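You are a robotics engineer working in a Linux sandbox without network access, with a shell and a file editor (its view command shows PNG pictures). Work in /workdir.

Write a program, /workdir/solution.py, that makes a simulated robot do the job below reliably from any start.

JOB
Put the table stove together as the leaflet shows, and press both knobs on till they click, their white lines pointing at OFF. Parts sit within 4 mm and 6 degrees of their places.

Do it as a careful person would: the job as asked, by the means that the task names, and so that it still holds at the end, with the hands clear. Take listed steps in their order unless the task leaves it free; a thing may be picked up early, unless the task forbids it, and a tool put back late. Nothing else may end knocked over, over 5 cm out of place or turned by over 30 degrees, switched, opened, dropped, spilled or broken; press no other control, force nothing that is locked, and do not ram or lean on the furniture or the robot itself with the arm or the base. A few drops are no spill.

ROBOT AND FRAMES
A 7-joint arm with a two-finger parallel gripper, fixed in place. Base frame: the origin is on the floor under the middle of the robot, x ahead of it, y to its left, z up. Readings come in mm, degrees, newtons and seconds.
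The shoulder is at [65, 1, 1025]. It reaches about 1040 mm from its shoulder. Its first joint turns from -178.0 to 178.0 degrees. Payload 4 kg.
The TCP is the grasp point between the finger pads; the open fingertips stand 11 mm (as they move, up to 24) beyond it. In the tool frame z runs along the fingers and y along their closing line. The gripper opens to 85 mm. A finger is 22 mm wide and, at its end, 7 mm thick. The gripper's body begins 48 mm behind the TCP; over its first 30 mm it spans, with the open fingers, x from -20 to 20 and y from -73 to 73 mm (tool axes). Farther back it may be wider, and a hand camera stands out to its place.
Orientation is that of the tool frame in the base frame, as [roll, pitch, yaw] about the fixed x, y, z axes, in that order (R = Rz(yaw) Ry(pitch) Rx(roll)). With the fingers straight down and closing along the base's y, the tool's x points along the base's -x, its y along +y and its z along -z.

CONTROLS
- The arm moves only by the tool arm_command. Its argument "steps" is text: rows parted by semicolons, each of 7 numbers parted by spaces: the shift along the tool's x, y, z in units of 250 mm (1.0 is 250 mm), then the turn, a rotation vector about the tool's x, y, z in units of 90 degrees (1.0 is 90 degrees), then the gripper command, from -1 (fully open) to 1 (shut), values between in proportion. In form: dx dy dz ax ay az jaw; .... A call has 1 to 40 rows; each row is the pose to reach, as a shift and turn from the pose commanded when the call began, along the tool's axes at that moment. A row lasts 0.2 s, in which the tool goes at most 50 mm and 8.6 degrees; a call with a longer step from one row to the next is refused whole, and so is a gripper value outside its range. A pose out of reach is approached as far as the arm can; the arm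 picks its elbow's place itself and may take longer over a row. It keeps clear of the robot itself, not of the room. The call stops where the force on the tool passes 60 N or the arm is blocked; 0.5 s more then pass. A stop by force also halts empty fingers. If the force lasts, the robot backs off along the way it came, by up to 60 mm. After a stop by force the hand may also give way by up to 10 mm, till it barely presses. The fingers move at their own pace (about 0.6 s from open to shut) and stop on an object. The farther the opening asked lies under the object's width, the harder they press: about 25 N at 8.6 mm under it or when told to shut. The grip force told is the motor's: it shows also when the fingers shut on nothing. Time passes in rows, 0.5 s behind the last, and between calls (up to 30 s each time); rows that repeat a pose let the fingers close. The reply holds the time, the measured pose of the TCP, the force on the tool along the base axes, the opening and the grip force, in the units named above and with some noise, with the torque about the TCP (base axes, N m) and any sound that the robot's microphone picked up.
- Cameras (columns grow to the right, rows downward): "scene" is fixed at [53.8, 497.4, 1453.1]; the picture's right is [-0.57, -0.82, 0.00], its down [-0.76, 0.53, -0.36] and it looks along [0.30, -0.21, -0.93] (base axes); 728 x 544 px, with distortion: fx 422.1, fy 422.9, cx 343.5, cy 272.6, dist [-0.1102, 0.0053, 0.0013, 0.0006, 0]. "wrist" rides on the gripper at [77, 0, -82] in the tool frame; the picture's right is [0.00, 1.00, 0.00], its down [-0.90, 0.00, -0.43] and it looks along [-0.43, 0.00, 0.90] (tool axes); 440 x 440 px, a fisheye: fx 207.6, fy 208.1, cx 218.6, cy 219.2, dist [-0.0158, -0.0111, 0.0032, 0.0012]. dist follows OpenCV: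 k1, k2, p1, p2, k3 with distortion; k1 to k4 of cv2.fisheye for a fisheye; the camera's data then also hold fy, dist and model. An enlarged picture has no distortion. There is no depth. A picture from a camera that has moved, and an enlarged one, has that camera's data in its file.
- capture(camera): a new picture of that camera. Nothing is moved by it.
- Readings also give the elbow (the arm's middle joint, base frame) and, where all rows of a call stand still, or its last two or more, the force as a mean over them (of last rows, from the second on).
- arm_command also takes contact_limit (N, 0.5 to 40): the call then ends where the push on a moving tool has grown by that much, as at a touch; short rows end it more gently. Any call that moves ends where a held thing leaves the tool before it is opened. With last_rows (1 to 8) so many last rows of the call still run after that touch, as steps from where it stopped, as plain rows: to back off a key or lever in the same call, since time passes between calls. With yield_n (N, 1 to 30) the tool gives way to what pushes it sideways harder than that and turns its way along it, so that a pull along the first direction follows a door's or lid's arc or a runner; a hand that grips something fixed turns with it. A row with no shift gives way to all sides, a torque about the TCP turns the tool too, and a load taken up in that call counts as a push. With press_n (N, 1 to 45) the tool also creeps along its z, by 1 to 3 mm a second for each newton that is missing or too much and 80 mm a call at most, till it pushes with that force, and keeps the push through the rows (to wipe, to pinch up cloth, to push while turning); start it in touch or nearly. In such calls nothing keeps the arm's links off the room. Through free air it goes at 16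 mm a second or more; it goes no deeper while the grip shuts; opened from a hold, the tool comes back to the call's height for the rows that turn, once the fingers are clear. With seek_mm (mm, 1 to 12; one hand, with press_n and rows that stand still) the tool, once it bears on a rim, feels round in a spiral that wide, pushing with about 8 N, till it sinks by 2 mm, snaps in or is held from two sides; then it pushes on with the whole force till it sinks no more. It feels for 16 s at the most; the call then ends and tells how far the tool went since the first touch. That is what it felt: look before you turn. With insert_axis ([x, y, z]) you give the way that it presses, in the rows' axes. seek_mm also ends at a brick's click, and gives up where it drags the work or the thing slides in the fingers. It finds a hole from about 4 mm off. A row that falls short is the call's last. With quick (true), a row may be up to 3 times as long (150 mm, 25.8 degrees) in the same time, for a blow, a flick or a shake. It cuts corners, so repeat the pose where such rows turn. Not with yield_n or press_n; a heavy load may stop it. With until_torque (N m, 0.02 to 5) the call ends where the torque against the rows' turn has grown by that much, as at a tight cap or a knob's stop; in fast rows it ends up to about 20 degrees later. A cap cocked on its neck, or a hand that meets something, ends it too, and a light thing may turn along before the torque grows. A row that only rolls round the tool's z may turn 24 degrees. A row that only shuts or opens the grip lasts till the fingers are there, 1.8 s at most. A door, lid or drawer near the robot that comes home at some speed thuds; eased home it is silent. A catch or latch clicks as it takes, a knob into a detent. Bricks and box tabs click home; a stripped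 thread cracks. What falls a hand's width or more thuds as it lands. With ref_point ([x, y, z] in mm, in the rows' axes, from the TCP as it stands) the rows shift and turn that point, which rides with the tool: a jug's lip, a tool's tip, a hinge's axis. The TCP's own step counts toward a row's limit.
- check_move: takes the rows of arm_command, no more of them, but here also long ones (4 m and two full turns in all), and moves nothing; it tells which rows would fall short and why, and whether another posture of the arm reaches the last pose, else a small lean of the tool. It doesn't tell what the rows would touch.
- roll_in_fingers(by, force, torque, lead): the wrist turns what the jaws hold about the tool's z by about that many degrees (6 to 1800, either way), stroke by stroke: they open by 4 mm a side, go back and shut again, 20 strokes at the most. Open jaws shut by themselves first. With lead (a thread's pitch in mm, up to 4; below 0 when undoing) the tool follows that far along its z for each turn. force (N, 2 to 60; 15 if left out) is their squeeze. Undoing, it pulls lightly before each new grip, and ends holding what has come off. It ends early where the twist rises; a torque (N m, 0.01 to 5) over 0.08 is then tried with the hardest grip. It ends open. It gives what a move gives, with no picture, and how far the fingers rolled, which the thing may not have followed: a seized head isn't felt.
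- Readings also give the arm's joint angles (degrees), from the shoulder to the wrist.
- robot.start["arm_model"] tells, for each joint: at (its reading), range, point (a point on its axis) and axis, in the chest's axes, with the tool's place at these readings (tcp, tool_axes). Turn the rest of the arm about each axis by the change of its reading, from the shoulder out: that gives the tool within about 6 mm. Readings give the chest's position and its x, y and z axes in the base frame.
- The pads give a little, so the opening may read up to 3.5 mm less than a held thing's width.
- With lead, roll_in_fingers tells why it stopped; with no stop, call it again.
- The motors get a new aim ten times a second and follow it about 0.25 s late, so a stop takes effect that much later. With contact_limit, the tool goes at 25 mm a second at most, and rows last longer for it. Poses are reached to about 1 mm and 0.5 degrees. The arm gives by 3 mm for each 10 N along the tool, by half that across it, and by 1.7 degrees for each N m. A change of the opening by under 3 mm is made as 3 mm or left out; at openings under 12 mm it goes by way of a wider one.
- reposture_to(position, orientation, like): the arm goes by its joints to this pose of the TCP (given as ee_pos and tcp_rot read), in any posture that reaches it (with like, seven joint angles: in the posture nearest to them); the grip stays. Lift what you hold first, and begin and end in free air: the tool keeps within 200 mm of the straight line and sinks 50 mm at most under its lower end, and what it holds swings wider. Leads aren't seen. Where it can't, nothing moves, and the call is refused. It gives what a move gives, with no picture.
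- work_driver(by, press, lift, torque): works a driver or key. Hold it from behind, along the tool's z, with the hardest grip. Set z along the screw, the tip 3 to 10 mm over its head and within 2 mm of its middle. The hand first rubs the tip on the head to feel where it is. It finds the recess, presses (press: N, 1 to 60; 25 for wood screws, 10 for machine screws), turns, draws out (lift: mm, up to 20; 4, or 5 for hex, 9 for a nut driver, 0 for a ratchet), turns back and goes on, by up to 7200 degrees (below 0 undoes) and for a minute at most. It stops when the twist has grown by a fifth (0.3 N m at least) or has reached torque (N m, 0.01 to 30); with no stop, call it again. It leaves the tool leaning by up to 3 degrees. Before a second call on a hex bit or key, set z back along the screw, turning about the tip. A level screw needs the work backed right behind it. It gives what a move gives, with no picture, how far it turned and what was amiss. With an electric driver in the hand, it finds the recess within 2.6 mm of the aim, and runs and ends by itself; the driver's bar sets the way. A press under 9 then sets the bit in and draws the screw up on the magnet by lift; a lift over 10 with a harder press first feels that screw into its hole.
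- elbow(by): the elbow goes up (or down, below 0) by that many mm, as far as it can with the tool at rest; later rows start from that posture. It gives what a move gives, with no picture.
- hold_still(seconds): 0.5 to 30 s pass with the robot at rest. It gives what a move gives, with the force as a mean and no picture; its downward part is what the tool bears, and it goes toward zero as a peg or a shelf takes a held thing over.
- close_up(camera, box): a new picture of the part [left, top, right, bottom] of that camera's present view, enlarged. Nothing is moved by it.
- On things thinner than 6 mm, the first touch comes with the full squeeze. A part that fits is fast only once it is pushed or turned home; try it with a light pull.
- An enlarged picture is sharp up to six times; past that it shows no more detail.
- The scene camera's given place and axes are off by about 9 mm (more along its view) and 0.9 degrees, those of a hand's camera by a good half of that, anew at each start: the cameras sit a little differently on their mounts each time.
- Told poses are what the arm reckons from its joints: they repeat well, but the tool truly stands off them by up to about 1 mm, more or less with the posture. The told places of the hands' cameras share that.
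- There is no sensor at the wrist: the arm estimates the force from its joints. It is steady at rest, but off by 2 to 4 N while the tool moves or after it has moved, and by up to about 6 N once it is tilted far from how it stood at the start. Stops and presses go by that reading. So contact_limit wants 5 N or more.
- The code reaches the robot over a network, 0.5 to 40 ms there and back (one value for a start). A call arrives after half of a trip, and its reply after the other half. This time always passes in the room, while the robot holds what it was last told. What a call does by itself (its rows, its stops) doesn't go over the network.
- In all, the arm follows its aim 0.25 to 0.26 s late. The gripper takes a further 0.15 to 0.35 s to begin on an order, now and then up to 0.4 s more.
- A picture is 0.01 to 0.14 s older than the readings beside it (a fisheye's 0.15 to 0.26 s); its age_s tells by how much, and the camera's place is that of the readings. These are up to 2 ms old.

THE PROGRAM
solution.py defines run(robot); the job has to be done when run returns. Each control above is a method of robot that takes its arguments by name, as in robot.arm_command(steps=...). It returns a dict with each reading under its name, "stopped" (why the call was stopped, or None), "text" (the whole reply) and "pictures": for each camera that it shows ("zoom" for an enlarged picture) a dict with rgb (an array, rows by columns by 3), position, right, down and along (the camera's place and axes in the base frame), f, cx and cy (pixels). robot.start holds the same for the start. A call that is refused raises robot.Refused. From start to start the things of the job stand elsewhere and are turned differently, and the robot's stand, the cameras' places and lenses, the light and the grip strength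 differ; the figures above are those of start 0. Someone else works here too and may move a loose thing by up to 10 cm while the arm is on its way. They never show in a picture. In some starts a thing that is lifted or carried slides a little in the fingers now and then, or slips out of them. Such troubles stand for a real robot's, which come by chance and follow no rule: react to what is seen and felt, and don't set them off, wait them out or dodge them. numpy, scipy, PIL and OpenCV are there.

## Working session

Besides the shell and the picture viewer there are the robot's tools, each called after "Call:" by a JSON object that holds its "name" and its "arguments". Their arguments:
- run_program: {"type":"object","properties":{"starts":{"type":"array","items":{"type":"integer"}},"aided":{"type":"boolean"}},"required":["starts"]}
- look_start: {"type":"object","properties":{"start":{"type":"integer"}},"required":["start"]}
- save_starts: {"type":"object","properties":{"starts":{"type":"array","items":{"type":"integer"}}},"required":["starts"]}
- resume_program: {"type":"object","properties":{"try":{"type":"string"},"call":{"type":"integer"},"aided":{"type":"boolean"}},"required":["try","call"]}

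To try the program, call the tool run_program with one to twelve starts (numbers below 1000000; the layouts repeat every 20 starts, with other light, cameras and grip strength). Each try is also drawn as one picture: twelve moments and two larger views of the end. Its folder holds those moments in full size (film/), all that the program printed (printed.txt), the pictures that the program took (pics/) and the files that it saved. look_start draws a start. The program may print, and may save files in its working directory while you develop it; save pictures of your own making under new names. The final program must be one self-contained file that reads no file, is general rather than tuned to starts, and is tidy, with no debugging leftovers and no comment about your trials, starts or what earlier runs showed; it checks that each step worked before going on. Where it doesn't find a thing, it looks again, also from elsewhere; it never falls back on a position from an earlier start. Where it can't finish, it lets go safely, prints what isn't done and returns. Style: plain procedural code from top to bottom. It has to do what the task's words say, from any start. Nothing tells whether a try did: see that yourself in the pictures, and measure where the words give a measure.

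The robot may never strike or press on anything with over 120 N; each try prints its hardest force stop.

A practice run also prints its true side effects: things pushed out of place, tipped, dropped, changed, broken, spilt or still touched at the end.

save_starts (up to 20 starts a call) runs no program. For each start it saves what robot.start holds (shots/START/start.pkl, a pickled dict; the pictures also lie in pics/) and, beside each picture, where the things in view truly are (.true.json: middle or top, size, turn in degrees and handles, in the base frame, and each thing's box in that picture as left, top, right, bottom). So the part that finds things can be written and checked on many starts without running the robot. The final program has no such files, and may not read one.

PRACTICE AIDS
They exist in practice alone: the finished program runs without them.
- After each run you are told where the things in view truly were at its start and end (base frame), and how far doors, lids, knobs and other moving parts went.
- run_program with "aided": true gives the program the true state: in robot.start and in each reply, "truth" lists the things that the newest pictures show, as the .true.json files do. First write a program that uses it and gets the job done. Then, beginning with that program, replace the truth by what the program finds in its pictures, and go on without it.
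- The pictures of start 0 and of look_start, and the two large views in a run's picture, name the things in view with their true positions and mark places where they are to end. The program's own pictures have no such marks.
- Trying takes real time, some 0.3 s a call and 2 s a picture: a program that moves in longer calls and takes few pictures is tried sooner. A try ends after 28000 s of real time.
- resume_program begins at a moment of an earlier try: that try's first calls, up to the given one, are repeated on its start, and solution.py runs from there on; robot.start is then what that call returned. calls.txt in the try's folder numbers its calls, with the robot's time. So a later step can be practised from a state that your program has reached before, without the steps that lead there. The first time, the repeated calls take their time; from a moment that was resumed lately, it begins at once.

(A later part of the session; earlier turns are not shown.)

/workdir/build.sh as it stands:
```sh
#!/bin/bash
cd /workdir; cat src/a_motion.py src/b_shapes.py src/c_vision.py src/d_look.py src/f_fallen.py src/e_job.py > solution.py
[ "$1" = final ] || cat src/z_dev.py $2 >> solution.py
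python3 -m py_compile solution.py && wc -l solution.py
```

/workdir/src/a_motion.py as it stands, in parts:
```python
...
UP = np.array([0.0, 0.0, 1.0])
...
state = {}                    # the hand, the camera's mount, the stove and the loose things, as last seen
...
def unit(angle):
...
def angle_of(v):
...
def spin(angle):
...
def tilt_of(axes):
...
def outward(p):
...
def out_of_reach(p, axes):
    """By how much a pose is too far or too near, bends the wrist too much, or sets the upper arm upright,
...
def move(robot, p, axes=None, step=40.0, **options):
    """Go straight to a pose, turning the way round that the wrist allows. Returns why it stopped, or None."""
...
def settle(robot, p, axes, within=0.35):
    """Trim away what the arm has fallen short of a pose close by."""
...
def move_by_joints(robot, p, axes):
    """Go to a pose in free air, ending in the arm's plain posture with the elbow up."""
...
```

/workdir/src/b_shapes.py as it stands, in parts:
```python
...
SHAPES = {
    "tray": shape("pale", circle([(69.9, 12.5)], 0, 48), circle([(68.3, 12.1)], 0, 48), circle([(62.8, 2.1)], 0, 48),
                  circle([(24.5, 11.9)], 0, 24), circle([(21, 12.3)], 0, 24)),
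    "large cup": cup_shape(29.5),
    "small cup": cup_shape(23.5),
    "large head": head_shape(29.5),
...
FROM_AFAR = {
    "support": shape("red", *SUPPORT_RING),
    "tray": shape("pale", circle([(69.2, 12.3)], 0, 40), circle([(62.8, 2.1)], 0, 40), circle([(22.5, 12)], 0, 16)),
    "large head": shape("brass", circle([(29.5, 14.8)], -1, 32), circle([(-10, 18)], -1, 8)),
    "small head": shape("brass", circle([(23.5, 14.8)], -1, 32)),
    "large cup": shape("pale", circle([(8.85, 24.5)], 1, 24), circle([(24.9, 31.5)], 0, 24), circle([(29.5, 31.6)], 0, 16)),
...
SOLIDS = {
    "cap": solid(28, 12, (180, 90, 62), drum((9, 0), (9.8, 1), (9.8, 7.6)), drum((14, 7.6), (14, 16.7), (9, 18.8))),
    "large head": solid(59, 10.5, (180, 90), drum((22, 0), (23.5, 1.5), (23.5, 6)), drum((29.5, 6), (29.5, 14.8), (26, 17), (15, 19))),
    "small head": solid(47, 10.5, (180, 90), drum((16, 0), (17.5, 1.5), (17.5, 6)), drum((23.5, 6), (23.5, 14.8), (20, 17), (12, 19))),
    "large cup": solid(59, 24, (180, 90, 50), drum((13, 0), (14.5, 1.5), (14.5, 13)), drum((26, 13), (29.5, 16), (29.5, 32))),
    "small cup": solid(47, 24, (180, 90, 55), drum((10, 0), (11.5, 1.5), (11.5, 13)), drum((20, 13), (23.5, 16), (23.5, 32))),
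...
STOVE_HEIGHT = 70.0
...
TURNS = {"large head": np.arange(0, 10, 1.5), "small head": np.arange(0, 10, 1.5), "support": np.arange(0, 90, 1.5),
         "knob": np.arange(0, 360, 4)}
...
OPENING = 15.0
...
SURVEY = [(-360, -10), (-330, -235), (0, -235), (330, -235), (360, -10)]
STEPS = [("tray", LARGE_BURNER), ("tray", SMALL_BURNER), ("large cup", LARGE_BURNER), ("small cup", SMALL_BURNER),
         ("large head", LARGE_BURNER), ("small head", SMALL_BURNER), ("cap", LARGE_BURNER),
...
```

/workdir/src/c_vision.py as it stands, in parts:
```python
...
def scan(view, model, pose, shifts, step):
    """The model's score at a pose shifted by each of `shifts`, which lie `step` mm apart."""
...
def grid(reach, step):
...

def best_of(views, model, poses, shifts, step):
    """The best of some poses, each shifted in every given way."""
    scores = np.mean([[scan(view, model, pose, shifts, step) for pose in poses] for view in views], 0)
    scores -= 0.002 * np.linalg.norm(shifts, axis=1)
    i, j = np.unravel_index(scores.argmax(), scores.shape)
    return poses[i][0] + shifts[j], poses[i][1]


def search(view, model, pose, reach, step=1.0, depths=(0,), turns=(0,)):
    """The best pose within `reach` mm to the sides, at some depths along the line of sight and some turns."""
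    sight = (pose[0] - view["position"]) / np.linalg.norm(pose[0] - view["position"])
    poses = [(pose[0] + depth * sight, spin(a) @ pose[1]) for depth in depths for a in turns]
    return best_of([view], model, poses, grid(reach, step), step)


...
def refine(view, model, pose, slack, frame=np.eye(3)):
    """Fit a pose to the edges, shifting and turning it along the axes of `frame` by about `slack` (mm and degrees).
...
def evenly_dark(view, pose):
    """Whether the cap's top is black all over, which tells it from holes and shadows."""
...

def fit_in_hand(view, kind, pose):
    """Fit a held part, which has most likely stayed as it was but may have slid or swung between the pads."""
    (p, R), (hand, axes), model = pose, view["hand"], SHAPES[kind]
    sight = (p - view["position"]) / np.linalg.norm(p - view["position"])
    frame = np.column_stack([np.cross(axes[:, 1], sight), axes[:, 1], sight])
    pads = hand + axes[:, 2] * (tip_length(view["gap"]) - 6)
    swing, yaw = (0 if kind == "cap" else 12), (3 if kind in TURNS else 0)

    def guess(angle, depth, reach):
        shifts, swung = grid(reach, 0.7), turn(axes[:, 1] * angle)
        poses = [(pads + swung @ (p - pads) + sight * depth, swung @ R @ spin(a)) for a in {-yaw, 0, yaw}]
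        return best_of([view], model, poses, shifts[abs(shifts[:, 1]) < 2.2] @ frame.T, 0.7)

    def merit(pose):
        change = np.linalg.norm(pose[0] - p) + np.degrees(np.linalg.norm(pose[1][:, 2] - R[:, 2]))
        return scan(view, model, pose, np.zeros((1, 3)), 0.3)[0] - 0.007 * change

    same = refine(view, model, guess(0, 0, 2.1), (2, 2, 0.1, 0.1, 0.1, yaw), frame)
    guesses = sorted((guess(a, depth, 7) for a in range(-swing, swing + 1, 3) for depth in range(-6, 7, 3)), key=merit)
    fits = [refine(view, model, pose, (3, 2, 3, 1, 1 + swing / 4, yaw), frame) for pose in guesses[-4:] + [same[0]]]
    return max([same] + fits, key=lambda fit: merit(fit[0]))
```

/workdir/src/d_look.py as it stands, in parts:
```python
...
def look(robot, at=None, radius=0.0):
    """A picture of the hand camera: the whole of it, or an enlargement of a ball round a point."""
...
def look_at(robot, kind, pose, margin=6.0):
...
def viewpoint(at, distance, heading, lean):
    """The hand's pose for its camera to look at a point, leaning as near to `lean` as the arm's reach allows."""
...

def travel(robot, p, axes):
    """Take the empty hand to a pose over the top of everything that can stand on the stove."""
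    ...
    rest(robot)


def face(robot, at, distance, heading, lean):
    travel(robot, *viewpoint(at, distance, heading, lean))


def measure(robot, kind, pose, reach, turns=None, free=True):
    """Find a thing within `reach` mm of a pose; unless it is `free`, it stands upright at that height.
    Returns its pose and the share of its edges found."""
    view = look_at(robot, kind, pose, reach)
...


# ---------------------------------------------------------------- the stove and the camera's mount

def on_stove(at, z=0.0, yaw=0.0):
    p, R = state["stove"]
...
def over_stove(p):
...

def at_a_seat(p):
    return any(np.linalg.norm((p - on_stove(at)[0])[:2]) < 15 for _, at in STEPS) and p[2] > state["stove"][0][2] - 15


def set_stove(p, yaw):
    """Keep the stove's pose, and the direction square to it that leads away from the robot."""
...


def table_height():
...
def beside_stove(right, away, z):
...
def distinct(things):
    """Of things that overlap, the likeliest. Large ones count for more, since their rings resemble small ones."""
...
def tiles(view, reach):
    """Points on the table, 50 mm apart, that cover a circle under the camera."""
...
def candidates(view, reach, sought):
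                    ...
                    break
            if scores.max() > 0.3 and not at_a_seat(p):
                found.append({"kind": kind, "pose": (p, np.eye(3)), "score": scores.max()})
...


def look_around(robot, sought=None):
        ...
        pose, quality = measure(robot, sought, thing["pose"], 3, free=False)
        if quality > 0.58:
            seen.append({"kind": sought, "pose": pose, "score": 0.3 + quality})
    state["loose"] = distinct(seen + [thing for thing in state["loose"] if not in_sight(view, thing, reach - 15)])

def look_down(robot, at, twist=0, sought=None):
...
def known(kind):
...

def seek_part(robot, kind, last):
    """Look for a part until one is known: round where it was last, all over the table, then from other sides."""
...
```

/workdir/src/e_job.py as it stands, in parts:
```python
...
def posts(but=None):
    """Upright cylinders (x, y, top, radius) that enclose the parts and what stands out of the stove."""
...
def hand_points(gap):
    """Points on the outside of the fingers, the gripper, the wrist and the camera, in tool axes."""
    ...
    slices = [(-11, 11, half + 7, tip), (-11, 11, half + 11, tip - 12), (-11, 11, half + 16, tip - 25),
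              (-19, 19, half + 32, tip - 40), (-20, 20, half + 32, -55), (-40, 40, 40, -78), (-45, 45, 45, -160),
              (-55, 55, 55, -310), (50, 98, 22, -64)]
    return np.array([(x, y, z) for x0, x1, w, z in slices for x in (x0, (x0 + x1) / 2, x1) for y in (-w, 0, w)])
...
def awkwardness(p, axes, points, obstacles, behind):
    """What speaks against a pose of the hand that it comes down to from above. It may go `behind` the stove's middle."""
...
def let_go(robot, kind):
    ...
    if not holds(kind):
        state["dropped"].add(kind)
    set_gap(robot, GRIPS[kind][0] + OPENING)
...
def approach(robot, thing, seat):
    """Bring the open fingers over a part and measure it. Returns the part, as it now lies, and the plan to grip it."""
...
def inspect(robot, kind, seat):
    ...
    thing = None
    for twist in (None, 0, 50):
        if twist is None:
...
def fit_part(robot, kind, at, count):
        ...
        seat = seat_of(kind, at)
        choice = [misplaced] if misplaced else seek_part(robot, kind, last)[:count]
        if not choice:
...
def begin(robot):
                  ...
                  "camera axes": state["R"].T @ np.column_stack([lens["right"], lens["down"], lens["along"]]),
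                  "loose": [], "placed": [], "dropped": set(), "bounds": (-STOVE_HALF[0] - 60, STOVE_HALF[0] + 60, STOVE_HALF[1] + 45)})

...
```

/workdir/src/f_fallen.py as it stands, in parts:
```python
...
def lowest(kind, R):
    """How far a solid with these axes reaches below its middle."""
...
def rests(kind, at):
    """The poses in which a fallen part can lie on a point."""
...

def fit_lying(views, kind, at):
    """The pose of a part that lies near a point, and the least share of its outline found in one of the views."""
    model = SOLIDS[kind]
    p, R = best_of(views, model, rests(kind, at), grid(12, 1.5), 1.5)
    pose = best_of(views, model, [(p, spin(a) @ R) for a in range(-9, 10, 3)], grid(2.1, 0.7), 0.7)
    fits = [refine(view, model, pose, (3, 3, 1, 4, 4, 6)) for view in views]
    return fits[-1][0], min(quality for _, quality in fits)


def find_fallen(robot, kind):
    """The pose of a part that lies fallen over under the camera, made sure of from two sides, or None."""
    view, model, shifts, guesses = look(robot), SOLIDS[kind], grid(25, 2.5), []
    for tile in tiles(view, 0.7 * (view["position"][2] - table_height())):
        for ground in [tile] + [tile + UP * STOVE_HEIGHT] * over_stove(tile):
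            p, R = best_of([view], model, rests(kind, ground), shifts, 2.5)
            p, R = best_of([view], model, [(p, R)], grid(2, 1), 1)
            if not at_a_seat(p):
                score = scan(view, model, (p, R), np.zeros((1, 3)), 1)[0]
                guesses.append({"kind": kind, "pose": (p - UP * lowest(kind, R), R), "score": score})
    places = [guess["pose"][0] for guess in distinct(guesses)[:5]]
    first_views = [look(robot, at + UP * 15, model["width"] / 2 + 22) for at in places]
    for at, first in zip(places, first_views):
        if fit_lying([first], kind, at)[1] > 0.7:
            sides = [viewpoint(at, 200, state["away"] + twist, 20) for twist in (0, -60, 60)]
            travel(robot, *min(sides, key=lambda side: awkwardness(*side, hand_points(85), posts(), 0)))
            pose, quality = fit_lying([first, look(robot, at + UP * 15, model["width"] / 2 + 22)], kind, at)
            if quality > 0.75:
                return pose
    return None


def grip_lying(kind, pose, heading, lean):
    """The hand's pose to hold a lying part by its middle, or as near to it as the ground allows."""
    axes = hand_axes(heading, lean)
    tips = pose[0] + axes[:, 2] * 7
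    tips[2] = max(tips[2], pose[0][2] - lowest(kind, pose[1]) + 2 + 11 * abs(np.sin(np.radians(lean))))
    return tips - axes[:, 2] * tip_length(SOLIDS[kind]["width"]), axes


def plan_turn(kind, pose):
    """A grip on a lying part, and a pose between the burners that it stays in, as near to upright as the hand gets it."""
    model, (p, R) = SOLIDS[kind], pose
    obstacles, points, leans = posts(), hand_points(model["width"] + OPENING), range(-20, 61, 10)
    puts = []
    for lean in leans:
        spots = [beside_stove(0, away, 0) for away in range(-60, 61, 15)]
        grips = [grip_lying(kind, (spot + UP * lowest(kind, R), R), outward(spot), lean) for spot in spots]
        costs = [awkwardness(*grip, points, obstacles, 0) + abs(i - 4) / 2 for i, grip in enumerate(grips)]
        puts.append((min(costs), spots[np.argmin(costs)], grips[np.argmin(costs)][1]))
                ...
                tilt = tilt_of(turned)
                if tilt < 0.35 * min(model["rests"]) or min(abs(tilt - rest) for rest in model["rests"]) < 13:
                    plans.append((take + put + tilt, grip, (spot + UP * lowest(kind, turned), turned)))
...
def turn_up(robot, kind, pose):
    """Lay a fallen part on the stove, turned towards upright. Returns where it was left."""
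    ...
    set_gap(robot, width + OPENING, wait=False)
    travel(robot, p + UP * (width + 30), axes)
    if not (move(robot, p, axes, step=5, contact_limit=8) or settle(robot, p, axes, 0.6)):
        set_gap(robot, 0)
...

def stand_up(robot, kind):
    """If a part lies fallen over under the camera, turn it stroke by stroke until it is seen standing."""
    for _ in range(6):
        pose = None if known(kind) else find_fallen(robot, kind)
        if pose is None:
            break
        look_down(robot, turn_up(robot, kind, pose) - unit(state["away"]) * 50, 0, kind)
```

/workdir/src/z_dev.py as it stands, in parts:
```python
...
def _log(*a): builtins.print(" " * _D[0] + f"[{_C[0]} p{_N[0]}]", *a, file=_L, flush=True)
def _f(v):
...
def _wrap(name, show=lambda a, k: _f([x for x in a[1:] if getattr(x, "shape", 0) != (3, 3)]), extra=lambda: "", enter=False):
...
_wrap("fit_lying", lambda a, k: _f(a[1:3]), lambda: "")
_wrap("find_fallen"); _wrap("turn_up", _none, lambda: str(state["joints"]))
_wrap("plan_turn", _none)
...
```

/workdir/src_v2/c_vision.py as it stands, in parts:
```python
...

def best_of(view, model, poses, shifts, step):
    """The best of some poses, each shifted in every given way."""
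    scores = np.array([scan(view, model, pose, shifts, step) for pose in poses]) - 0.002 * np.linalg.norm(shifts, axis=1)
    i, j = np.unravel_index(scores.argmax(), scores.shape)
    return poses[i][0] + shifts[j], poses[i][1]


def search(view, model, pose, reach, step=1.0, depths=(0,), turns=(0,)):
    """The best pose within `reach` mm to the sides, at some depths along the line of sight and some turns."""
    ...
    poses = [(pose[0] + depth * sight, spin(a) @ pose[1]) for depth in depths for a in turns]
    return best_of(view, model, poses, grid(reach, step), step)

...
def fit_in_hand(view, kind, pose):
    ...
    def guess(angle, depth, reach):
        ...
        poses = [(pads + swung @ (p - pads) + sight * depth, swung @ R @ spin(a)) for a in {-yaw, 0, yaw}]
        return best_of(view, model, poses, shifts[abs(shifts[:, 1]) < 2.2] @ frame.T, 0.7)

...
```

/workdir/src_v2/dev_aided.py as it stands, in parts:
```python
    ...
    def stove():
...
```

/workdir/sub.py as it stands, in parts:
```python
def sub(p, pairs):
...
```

```bash
cd /workdir && cp -r src src_v2b && python3 - <<'P'
from sub import sub
sub('src/c_vision.py',[
(('def best_of(views','def search'),'''def best_of(view, model, poses, shifts, step):
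    """The best of some poses, each shifted in every given way."""
    scores = np.array([scan(view, model, pose, shifts, step) for pose in poses]) - 0.002 * np.linalg.norm(shifts, axis=1)
    i, j = np.unravel_index(scores.argmax(), scores.shape)
    return poses[i][0] + shifts[j], poses[i][1]


'''),
('best_of([view], model, poses, grid(reach','best_of(view, model, poses, grid(reach'),
('best_of([view], model, poses, shifts[abs','best_of(view, model, poses, shifts[abs'),
('def fit_in_hand(view','''def fit_standing(view, kind, pose, reach, turns=None, free=True):
    """Find a thing within `reach` mm of a pose; unless it is `free`, it stands upright at that height.
    Returns its pose and the share of its edges found."""
    turns = TURNS.get(kind, (0,)) if turns is None else turns
    if kind in FROM_AFAR and reach > 10:
        pose, reach = search(view, FROM_AFAR[kind], pose, reach, 1.5), 2.1
    pose = search(view, SHAPES[kind], pose, reach, 0.7, (-3, 0, 3) if free else (0,), turns)
    slack = (4, 4, 2, 2.5, 2.5) if free else (4, 4, 0.1, 0, 0)
    pose, quality = refine(view, SHAPES[kind], pose, (*slack, 3 * (kind in TURNS)))
    if kind == "cap" and not (evenly_dark(view, pose) and tilt_of(pose[1]) < 6):
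        quality = 0.0
    return pose, quality


def fit_in_hand(view'''),
])
sub('src/d_look.py',[
(('def travel(','def face('),'''def regain_posture(robot, p, axes):
    """Bring the arm back into its plain posture, before the stove or else above the pose that it is bound for."""
    z = state["stove"][0][2] + 170
    move(robot, np.array([*state["p"][:2], max(state["p"][2], z)]))
    for pose in (viewpoint(beside_stove(0, -60, 300), 0, state["away"], 10), (np.array([*p[:2], max(p[2], z)]), axes)):
        try:
            if state["p"][2] > z - 60:
                return move_by_joints(robot, *pose)
        except robot.Refused:
            continue


def travel(robot, p, axes):
    """Take the empty hand to a pose over the top of everything that can stand on the stove. True if it got there."""
    z = state["stove"][0][2] + 120
    for again in (False, True):
        if again or abs(state["joints"][2]) > 55:
            regain_posture(robot, p, axes)
        stopped = state["p"][2] < z - 5 and move(robot, np.array([*state["p"][:2], z]))
        stopped = stopped or move(robot, np.array([*p[:2], max(z, p[2])]), axes)
        if not stopped or out_of_reach(p, axes) > 30:
            break
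    if not stopped and p[2] < z:
        stopped = move(robot, p, axes, step=25)
    rest(robot)
    return not stopped


'''),
(('def measure(','\n\n# ---------------------------------------------------------------- the stove and'),'''def measure(robot, kind, pose, reach, turns=None, free=True):
    return fit_standing(look_at(robot, kind, pose, reach), kind, pose, reach, turns, free)
'''),
(('def at_a_seat(','def set_stove'),'''def may_lie_at(p):
    """Whether a loose part can be at a point: short of the leaflet, and not where a fitted part belongs."""
    seated = p[2] > state["stove"][0][2] - 15 and any(np.linalg.norm((p - on_stove(at)[0])[:2]) < 15 for _, at in STEPS)
    return not seated and (p - state["stove"][0]) @ unit(state["away"]) < 230


'''),
('and not at_a_seat(p):','and may_lie_at(p):'),
('if quality > 0.58:\n            seen','if quality > (0.75 if sought == "cap" else 0.58):\n            seen'),
(('def seek_part(',None),'''def seek_part(robot, kind, count, last):
    """Look until `count` parts of a kind are known: where one fell or was last, all over the table, from other sides."""
    spots = [(at - unit(state["away"]) * 50, 0) for at in (state["dropped"].get(kind), last) if at is not None]
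    spots += [(beside_stove(*at, 0), 0) for at in SURVEY + [(0, -40)]]
    spots += [(beside_stove(right, away, 0), twist) for right, away, twist in SECOND_SURVEY]
    for spot, twist in spots:
        if len(known(kind)) >= count:
            break
        look_down(robot, spot, twist, kind)
        if kind in state["dropped"] and kind in SOLIDS:
            stand_up(robot, kind, count)
    return known(kind)[:count]
'''),
])
sub('src/b_shapes.py',[('STEPS = [','''SECOND_SURVEY = [(-180, -310, 0), (180, -310, 0), (0, -200, 90), (-300, -200, -70), (300, -200, 70), (-340, 90, -30),
                 (340, 90, 30)]
STEPS = [''')])
sub('src/f_fallen.py',[
(('def fit_lying(','def grip_lying'),'''def fit_lying(views, kind, at):
    """The pose of a part that lies near a point, as the last of some views shows it, and the least share of its
    outline found in any of them."""
    model, shifts = SOLIDS[kind], grid(12, 1.5)
    rest = max(rests(kind, at), key=lambda pose: sum(scan(view, model, pose, shifts, 1.5).max() for view in views))
    fits = []
    for view in views:
        p, R = best_of(view, model, [rest], shifts, 1.5)
        pose = best_of(view, model, [(p, spin(a) @ R) for a in range(-9, 10, 3)], grid(2.1, 0.7), 0.7)
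        fits.append(refine(view, model, pose, (3, 3, 1, 4, 4, 6)))
    agreed = np.linalg.norm(fits[0][0][0] - fits[-1][0][0]) < 6
    return fits[-1][0], agreed * min(quality for _, quality in fits)


def stands_at(view, at):
    """Whether a view shows one of the small parts standing upright near a point."""
    return any(fit_standing(view, kind, (at, np.eye(3)), 10, free=False)[1] > 0.8 for kind in SOLIDS)


def find_fallen(robot, kind):
    """The pose of a part that lies fallen over under the camera, made sure of from two sides, or None."""
    view, model, shifts, guesses = look(robot), SOLIDS[kind], grid(25, 2.5), []
    for tile in tiles(view, 0.7 * (view["position"][2] - table_height())):
        for ground in [tile] + [tile + UP * STOVE_HEIGHT] * over_stove(tile):
            p, R = best_of(view, model, rests(kind, ground), shifts, 2.5)
            p, R = best_of(view, model, [(p, R)], grid(2, 1), 1)
            if may_lie_at(p):
                score = scan(view, model, (p, R), np.zeros((1, 3)), 1)[0]
                guesses.append({"kind": kind, "pose": (p - UP * lowest(kind, R), R), "score": score})
    places = [guess["pose"][0] for guess in distinct(guesses)[:5]]
    first_views = [look(robot, at + UP * 15, model["width"] / 2 + 22) for at in places]
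    for at, first in zip(places, first_views):
        if fit_lying([first], kind, at)[1] > 0.7:
            sides = [viewpoint(at, 200, state["away"] + twist, 20) for twist in (0, -60, 60)]
            travel(robot, *min(sides, key=lambda side: awkwardness(*side, hand_points(85), posts(), 0)))
            second = look(robot, at + UP * 15, model["width"] / 2 + 22)
            pose, quality = fit_lying([first, second], kind, at)
            if quality > 0.75 and not (stands_at(first, at) and stands_at(second, at)):
                return pose
    return None


'''),
('''    obstacles, points, leans = posts(), hand_points(model["width"] + OPENING), range(-20, 61, 10)
    puts = []
    for lean in leans:
        spots = [beside_stove(0, away, 0) for away in range(-60, 61, 15)]
''','''    obstacles, points = posts(), hand_points(model["width"] + OPENING)
    spots, puts = [beside_stove(0, away, 0) for away in range(-75, 76, 15)], []
    for lean in range(-22, 67, 11):
'''),
('abs(i - 4) / 2','abs(i - 5) / 2'),
('        for lean in leans:\n','        for lean in range(-33, 23, 11):\n'),
('0.35 * min(model["rests"]) or min(abs(tilt - rest) for rest in model["rests"]) < 13','0.3 * min(model["rests"]) or min(abs(tilt - rest) for rest in model["rests"]) < 7'),
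('''    travel(robot, p + UP * (width + 30), axes)
    if not (move(robot, p, axes, step=5, contact_limit=8) or settle(robot, p, axes, 0.6)):''','''    if not travel(robot, p + UP * (width + 30), axes):
        return pose[0]
    if not (move(robot, p, axes, step=5, contact_limit=8) or settle(robot, p, axes, 0.6)):'''),
('def stand_up(robot, kind):','def stand_up(robot, kind, count):'),
('None if known(kind) else','None if len(known(kind)) >= count else'),
('''        look_down(robot, turn_up(robot, kind, pose) - unit(state["away"]) * 50, 0, kind)''','''        state["dropped"][kind] = turn_up(robot, kind, pose)
        look_down(robot, state["dropped"][kind] - unit(state["away"]) * 50, 0, kind)'''),
])
sub('src/e_job.py',[
('''(-40, 40, 40, -78), (-45, 45, 45, -160),
              (-55, 55, 55, -310), (50, 98, 22, -64)]''','''(-40, 40, 40, -78), (-50, 45, 50, -105),
              (-50, 45, 50, -130), (-45, 45, 45, -160), (-48, 48, 48, -210), (-55, 55, 55, -310), (50, 98, 22, -64)]'''),
('state["dropped"].add(kind)','state["dropped"][kind] = state["p"]'),
('"dropped": set()','"dropped": {}'),
('seek_part(robot, kind, last)[:count]','seek_part(robot, kind, count, last)'),
('    for twist in (None, 0, 50):','    for twist in (60, -60, 0) if kind in state["dropped"] else (None, 0, 50):'),
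])
sub('src/z_dev.py',[('_wrap("find_fallen");','_wrap("stands_at", _none); _wrap("regain_posture", _none, enter=True); _wrap("find_fallen");')])
P
cat > v/tip2.py <<'P'
# dev: lay parts on their sides or upside down before their turn
_rng = np.random.default_rng(); _pt = plan_turn; _fp = fit_part
def _planner(target, spot=None):
    def plan(kind, pose):
        R = pose[1]; obstacles, points = posts(), hand_points(SOLIDS[kind]["width"] + OPENING); plans = []; puts = []
        for lean in range(-22, 67, 11) if spot is None else range(-22, 23, 11):
            spots = [beside_stove(0, a, 0) for a in range(-75, 76, 15)] if spot is None else [spot]
            hs = [0] if spot is None else _rng.uniform(-120, 120, 2)
            gs = [(s, grip_lying(kind, (s + UP * 20, np.eye(3)), outward(s) + h, lean)) for s in spots for h in hs]
            puts.append(min(((awkwardness(*g, points, obstacles, 0), s, g[1]) for s, g in gs), key=lambda x: x[0]))
        for h in angle_of(R[:, 1]) - 90 + np.arange(0, 360, 15 if abs(R[2, 2]) > 0.95 and kind != "knob" else 180):
            for lean in range(-33, 23, 11):
                g = grip_lying(kind, pose, h, lean); t = awkwardness(*g, points, obstacles, 0)
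                for c, s, axes in puts:
                    Q = axes @ g[1].T @ R; plans.append((t + c + 5 * abs(tilt_of(Q) - target), g, (s + UP * lowest(kind, Q), Q)))
        return min(plans, key=lambda p: p[0])[1:]
    return plan
def fit_part(robot, kind, at, count):
    global plan_turn
    if kind in _TIP and count == 1:
        for _ in range(3):
            thing, plan = approach(robot, seek_part(robot, kind, 1, None)[0], on_stove((0, 0)))
            if thing: break
        src = np.array([*thing["pose"][0][:2], table_height()]); R = spin(angle_of(thing["pose"][1][:, 0]) + 90)
        pose = (src + UP * lowest(kind, R), R); flip = _rng.random() < 0.6
        for target, spot in [(90, None)] + [(180, None)] * (flip or kind == "knob") + [(None, src)] * (_rng.random() < 0.8):
            if kind == "knob" and target == 90: target = 100
            plan_turn = _planner(tilt_of(pose[1]) if target is None else target, spot)
            last = turn_up(robot, kind, pose); plan_turn = _pt
            look_down(robot, last - unit(state["away"]) * 50, 0, kind)
            pose = None if known(kind) else find_fallen(robot, kind)
            ts = [(t["name"], t["centre"], t["tilt"]) for t in robot.capture(camera="wrist").get("truth", []) if t["tilt"] > 5]
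            _log("TIPPED", kind, target, _f(pose), ts)
            if pose is None or (kind == "knob" and not flip and target == 100 and tilt_of(pose[1]) > 100): break
        state["dropped"][kind] = last
    return _fp(robot, kind, at, count)
_TIP = globals().get("_TIP", set(SOLIDS))
P
./build.sh dev v/tip2.py; grep -n "at_a_seat\|best_of(\[" solution.py
```

```text
1420 solution.py
```

```bash
cd /workdir && sed -i 's/tilt < 0.3 \* min/tilt < 0.4 * min/' src/f_fallen.py && ./build.sh dev v/tip2.py
```

```text
1420 solution.py
```

Call:
{"name": "run_program", "arguments": {"starts": [0,2,5,8,14,17], "aided": true}}

```text
start 0: the program ran to its end; ended at 1307 s after 963 calls; force stops 0; side effects: none; picture: runs/024_start0/film.png
truly, at the start (base frame, mm): table stove middle [508.0, 479.0, 782.0], turned -46.0 degrees; drip tray middle [117.0, 695.0, 746.0], turned -61.0 degrees; large burner cup middle [173.0, 529.0, 756.0], turned 41.0 degrees; large burner head middle [257.0, 424.0, 749.0], turned -8.0 degrees; pan support middle [256.0, 853.0, 772.0], turned 63.0 degrees; drip tray middle [677.0, 94.0, 746.0], turned 42.0 degrees; small burner cup middle [504.0, 183.0, 756.0], turned 35.0 degrees; small burner head middle [433.0, 224.0, 749.0], turned -37.0 degrees; pan support middle [908.0, 300.0, 772.0], turned 52.0 degrees; simmer cap middle [286.0, 691.0, 749.0], turned -103.0 degrees; stove knob middle [328.0, 349.0, 753.0], turned 32.0 degrees; stove knob middle [393.0, 293.0, 753.0], turned 82.0 degrees
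truly, at the end (base frame, mm): table stove middle [508.0, 479.0, 782.0], turned -46.0 degrees; drip tray middle [427.0, 604.0, 816.0], turned -91.0 degrees; large burner cup middle [427.0, 604.0, 828.0], turned -51.0 degrees; large burner head middle [428.0, 604.0, 847.0], turned 95.0 degrees; pan support middle [427.0, 604.0, 842.0], turned 44.0 degrees; drip tray middle [617.0, 411.0, 816.0], turned 64.0 degrees; small burner cup middle [616.0, 411.0, 828.0], turned -99.0 degrees; small burner head middle [616.0, 410.0, 847.0], turned -23.0 degrees; pan support middle [618.0, 411.0, 842.0], turned 44.0 degrees; simmer cap middle [428.0, 604.0, 858.0], turned -108.0 degrees; stove knob middle [401.0, 453.0, 824.0], turned -45.0 degrees; stove knob middle [464.0, 388.0, 824.0], turned -46.0 degrees; stove leaflet middle [765.0, 670.0, 873.0], turned -48.0 degrees
The stove is put together, with both knobs at OFF.

start 2: the program ran to its end; ended at 1456 s after 1079 calls; force stops 0; side effects: none; picture: runs/024_start2/film.png
truly, at the start (base frame, mm): table stove middle [455.0, 521.0, 782.0], turned -52.0 degrees; drip tray middle [-27.0, 720.0, 746.0], turned -144.0 degrees; large burner cup middle [82.0, 563.0, 756.0], turned -86.0 degrees; large burner head middle [164.0, 476.0, 749.0], turned -63.0 degrees; pan support middle [214.0, 857.0, 772.0], turned -27.0 degrees; drip tray middle [631.0, 18.0, 746.0], turned -9.0 degrees; small burner cup middle [540.0, 133.0, 756.0], turned 158.0 degrees; small burner head middle [407.0, 263.0, 749.0], turned -45.0 degrees; pan support middle [828.0, 237.0, 772.0], turned 154.0 degrees; simmer cap middle [205.0, 413.0, 749.0], turned -61.0 degrees; stove knob middle [259.0, 345.0, 753.0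], turned -153.0 degrees; stove knob middle [329.0, 309.0, 753.0], turned -75.0 degrees
truly, at the end (base frame, mm): table stove middle [455.0, 521.0, 782.0], turned -52.0 degrees; drip tray middle [390.0, 655.0, 816.0], turned -148.0 degrees; large burner cup middle [390.0, 655.0, 828.0], turned -103.0 degrees; large burner head middle [391.0, 655.0, 847.0], turned -52.0 degrees; pan support middle [390.0, 656.0, 842.0], turned -53.0 degrees; drip tray middle [555.0, 439.0, 816.0], turned 10.0 degrees; small burner cup middle [554.0, 440.0, 828.0], turned -175.0 degrees; small burner head middle [554.0, 439.0, 847.0], turned 29.0 degrees; pan support middle [554.0, 438.0, 842.0], turned -141.0 degrees; simmer cap middle [392.0, 655.0, 858.0], turned 142.0 degrees; stove knob middle [345.0, 507.0, 824.0], turned -52.0 degrees; stove knob middle [400.0, 436.0, 824.0], turned -52.0 degrees; stove leaflet middle [674.0, 720.0, 873.0], turned -47.0 degrees
The stove is put together, with both knobs at OFF.

start 5: the program ran to its end; ended at 1330 s after 989 calls; force stops 0; side effects: none; picture: runs/024_start5/film.png
truly, at the start (base frame, mm): table stove middle [592.0, 456.0, 782.0], turned 137.0 degrees; drip tray middle [121.0, 649.0, 746.0], turned -33.0 degrees; large burner cup middle [240.0, 503.0, 756.0], turned 66.0 degrees; large burner head middle [290.0, 417.0, 749.0], turned -65.0 degrees; pan support middle [375.0, 810.0, 772.0], turned 64.0 degrees; drip tray middle [767.0, 69.0, 746.0], turned -108.0 degrees; small burner cup middle [374.0, 279.0, 756.0], turned 137.0 degrees; small burner head middle [475.0, 197.0, 749.0], turned -91.0 degrees; pan support middle [927.0, 211.0, 772.0], turned 61.0 degrees; simmer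 cap middle [432.0, 308.0, 749.0], turned -138.0 degrees; stove knob middle [392.0, 378.0, 753.0], turned 130.0 degrees; stove knob middle [532.0, 246.0, 753.0], turned -60.0 degrees
truly, at the end (base frame, mm): table stove middle [592.0, 456.0, 782.0], turned 137.0 degrees; drip tray middle [481.0, 517.0, 816.0], turned -43.0 degrees; large burner cup middle [678.0, 336.0, 828.0], turned 46.0 degrees; large burner head middle [679.0, 336.0, 847.0], turned -92.0 degrees; pan support middle [481.0, 519.0, 842.0], turned 47.0 degrees; drip tray middle [678.0, 335.0, 816.0], turned -81.0 degrees; small burner cup middle [480.0, 519.0, 828.0], turned 164.0 degrees; small burner head middle [480.0, 518.0, 847.0], turned -113.0 degrees; pan support middle [679.0, 334.0, 842.0], turned 47.0 degrees; simmer cap middle [679.0, 336.0, 858.0], turned 52.0 degrees; stove knob middle [631.0, 549.0, 824.0], turned 138.0 degrees; stove knob middle [697.0, 488.0, 824.0], turned 137.0 degrees; stove leaflet middle [791.0, 670.0, 873.0], turned -53.0 degrees
The stove is put together, with both knobs at OFF.

start 8: the program ran to its end; ended at 1430 s after 1027 calls; force stops 0; side effects: none; picture: runs/024_start8/film.png
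truly, at the start (base frame, mm): table stove middle [503.0, 438.0, 782.0], turned -51.0 degrees; drip tray middle [83.0, 589.0, 746.0], turned 166.0 degrees; large burner cup middle [179.0, 433.0, 756.0], turned -43.0 degrees; large burner head middle [241.0, 378.0, 749.0], turned -30.0 degrees; pan support middle [263.0, 813.0, 772.0], turned 1.0 degrees; drip tray middle [683.0, 35.0, 746.0], turned 171.0 degrees; small burner cup middle [510.0, 109.0, 756.0], turned -133.0 degrees; small burner head middle [454.0, 175.0, 749.0], turned -38.0 degrees; pan support middle [870.0, 187.0, 772.0], turned -102.0 degrees; simmer cap middle [305.0, 309.0, 749.0], turned -49.0 degrees; stove knob middle [366.0, 289.0, 753.0], turned -29.0 degrees; stove knob middle [414.0, 236.0, 753.0], turned -75.0 degrees
truly, at the end (base frame, mm): table stove middle [503.0, 438.0, 782.0], turned -51.0 degrees; drip tray middle [435.0, 571.0, 816.0], turned 138.0 degrees; large burner cup middle [435.0, 570.0, 828.0], turned -72.0 degrees; large burner head middle [435.0, 571.0, 847.0], turned 155.0 degrees; pan support middle [435.0, 571.0, 842.0], turned 39.0 degrees; drip tray middle [605.0, 362.0, 816.0], turned -163.0 degrees; small burner cup middle [605.0, 361.0, 828.0], turned -44.0 degrees; small burner head middle [604.0, 361.0, 847.0], turned -39.0 degrees; pan support middle [604.0, 362.0, 842.0], turned -141.0 degrees; simmer cap middle [435.0, 571.0, 858.0], turned -15.0 degrees; stove knob middle [394.0, 421.0, 824.0], turned -51.0 degrees; stove knob middle [451.0, 352.0, 824.0], turned -51.0 degrees
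The stove is put together, with both knobs at OFF.

start 14: the program ran to its end; ended at 1369 s after 989 calls; force stops 0; side effects: none; picture: runs/024_start14/film.png
truly, at the start (base frame, mm): table stove middle [449.0, 584.0, 782.0], turned -44.0 degrees; drip tray middle [-20.0, 711.0, 746.0], turned -119.0 degrees; large burner cup middle [124.0, 550.0, 756.0], turned -142.0 degrees; large burner head middle [245.0, 485.0, 749.0], turned -50.0 degrees; pan support middle [165.0, 872.0, 772.0], turned -115.0 degrees; drip tray middle [710.0, 114.0, 746.0], turned -149.0 degrees; small burner cup middle [498.0, 228.0, 756.0], turned -157.0 degrees; small burner head middle [602.0, 250.0, 749.0], turned -14.0 degrees; pan support middle [886.0, 324.0, 772.0], turned 96.0 degrees; simmer cap middle [93.0, 612.0, 749.0], turned 56.0 degrees; stove knob middle [377.0, 403.0, 753.0], turned 127.0 degrees; stove knob middle [396.0, 287.0, 753.0], turned 155.0 degrees
truly, at the end (base frame, mm): table stove middle [449.0, 584.0, 782.0], turned -44.0 degrees; drip tray middle [365.0, 706.0, 816.0], turned -144.0 degrees; large burner cup middle [365.0, 706.0, 828.0], turned 159.0 degrees; large burner head middle [365.0, 707.0, 847.0], turned -73.0 degrees; pan support middle [364.0, 707.0, 842.0], turned -134.0 degrees; drip tray middle [560.0, 520.0, 816.0], turned -119.0 degrees; small burner cup middle [561.0, 520.0, 828.0], turned -141.0 degrees; small burner head middle [560.0, 520.0, 847.0], turned -51.0 degrees; pan support middle [561.0, 519.0, 842.0], turned 46.0 degrees; simmer cap middle [364.0, 707.0, 858.0], turned 164.0 degrees; stove knob middle [343.0, 553.0, 824.0], turned -43.0 degrees; stove knob middle [408.0, 491.0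, 824.0], turned -44.0 degrees
The stove is put together, with both knobs at OFF.

start 17: the program ran to its end; ended at 1618 s after 1157 calls; force stops 0; side effects: none; picture: runs/024_start17/film.png
truly, at the start (base frame, mm): table stove middle [484.0, 368.0, 782.0], turned -44.0 degrees; drip tray middle [94.0, 546.0, 746.0], turned 48.0 degrees; large burner cup middle [140.0, 394.0, 756.0], turned -56.0 degrees; large burner head middle [220.0, 307.0, 749.0], turned -146.0 degrees; pan support middle [265.0, 695.0, 772.0], turned 130.0 degrees; drip tray middle [670.0, 23.0, 746.0], turned 59.0 degrees; small burner cup middle [498.0, 68.0, 756.0], turned -62.0 degrees; small burner head middle [452.0, 130.0, 749.0], turned 149.0 degrees; pan support middle [881.0, 173.0, 772.0], turned -159.0 degrees; simmer cap middle [349.0, 230.0, 749.0], turned -130.0 degrees; stove knob middle [282.0, 253.0, 753.0], turned -127.0 degrees; stove knob middle [357.0, 136.0, 753.0], turned 9.0 degrees
truly, at the end (base frame, mm): table stove middle [484.0, 368.0, 782.0], turned -44.0 degrees; drip tray middle [401.0, 491.0, 816.0], turned 42.0 degrees; large burner cup middle [400.0, 491.0, 828.0], turned 172.0 degrees; large burner head middle [401.0, 491.0, 847.0], turned -32.0 degrees; pan support middle [401.0, 492.0, 842.0], turned 136.0 degrees; drip tray middle [594.0, 302.0, 816.0], turned 88.0 degrees; small burner cup middle [594.0, 303.0, 828.0], turned -53.0 degrees; small burner head middle [594.0, 304.0, 847.0], turned 149.0 degrees; pan support middle [594.0, 303.0, 842.0], turned -134.0 degrees; simmer cap middle [400.0, 491.0, 858.0], turned 165.0 degrees; stove knob middle [378.0, 338.0, 824.0], turned -44.0 degrees; stove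 knob middle [443.0, 276.0, 824.0], turned -44.0 degrees
The stove is put together, with both knobs at OFF.
```

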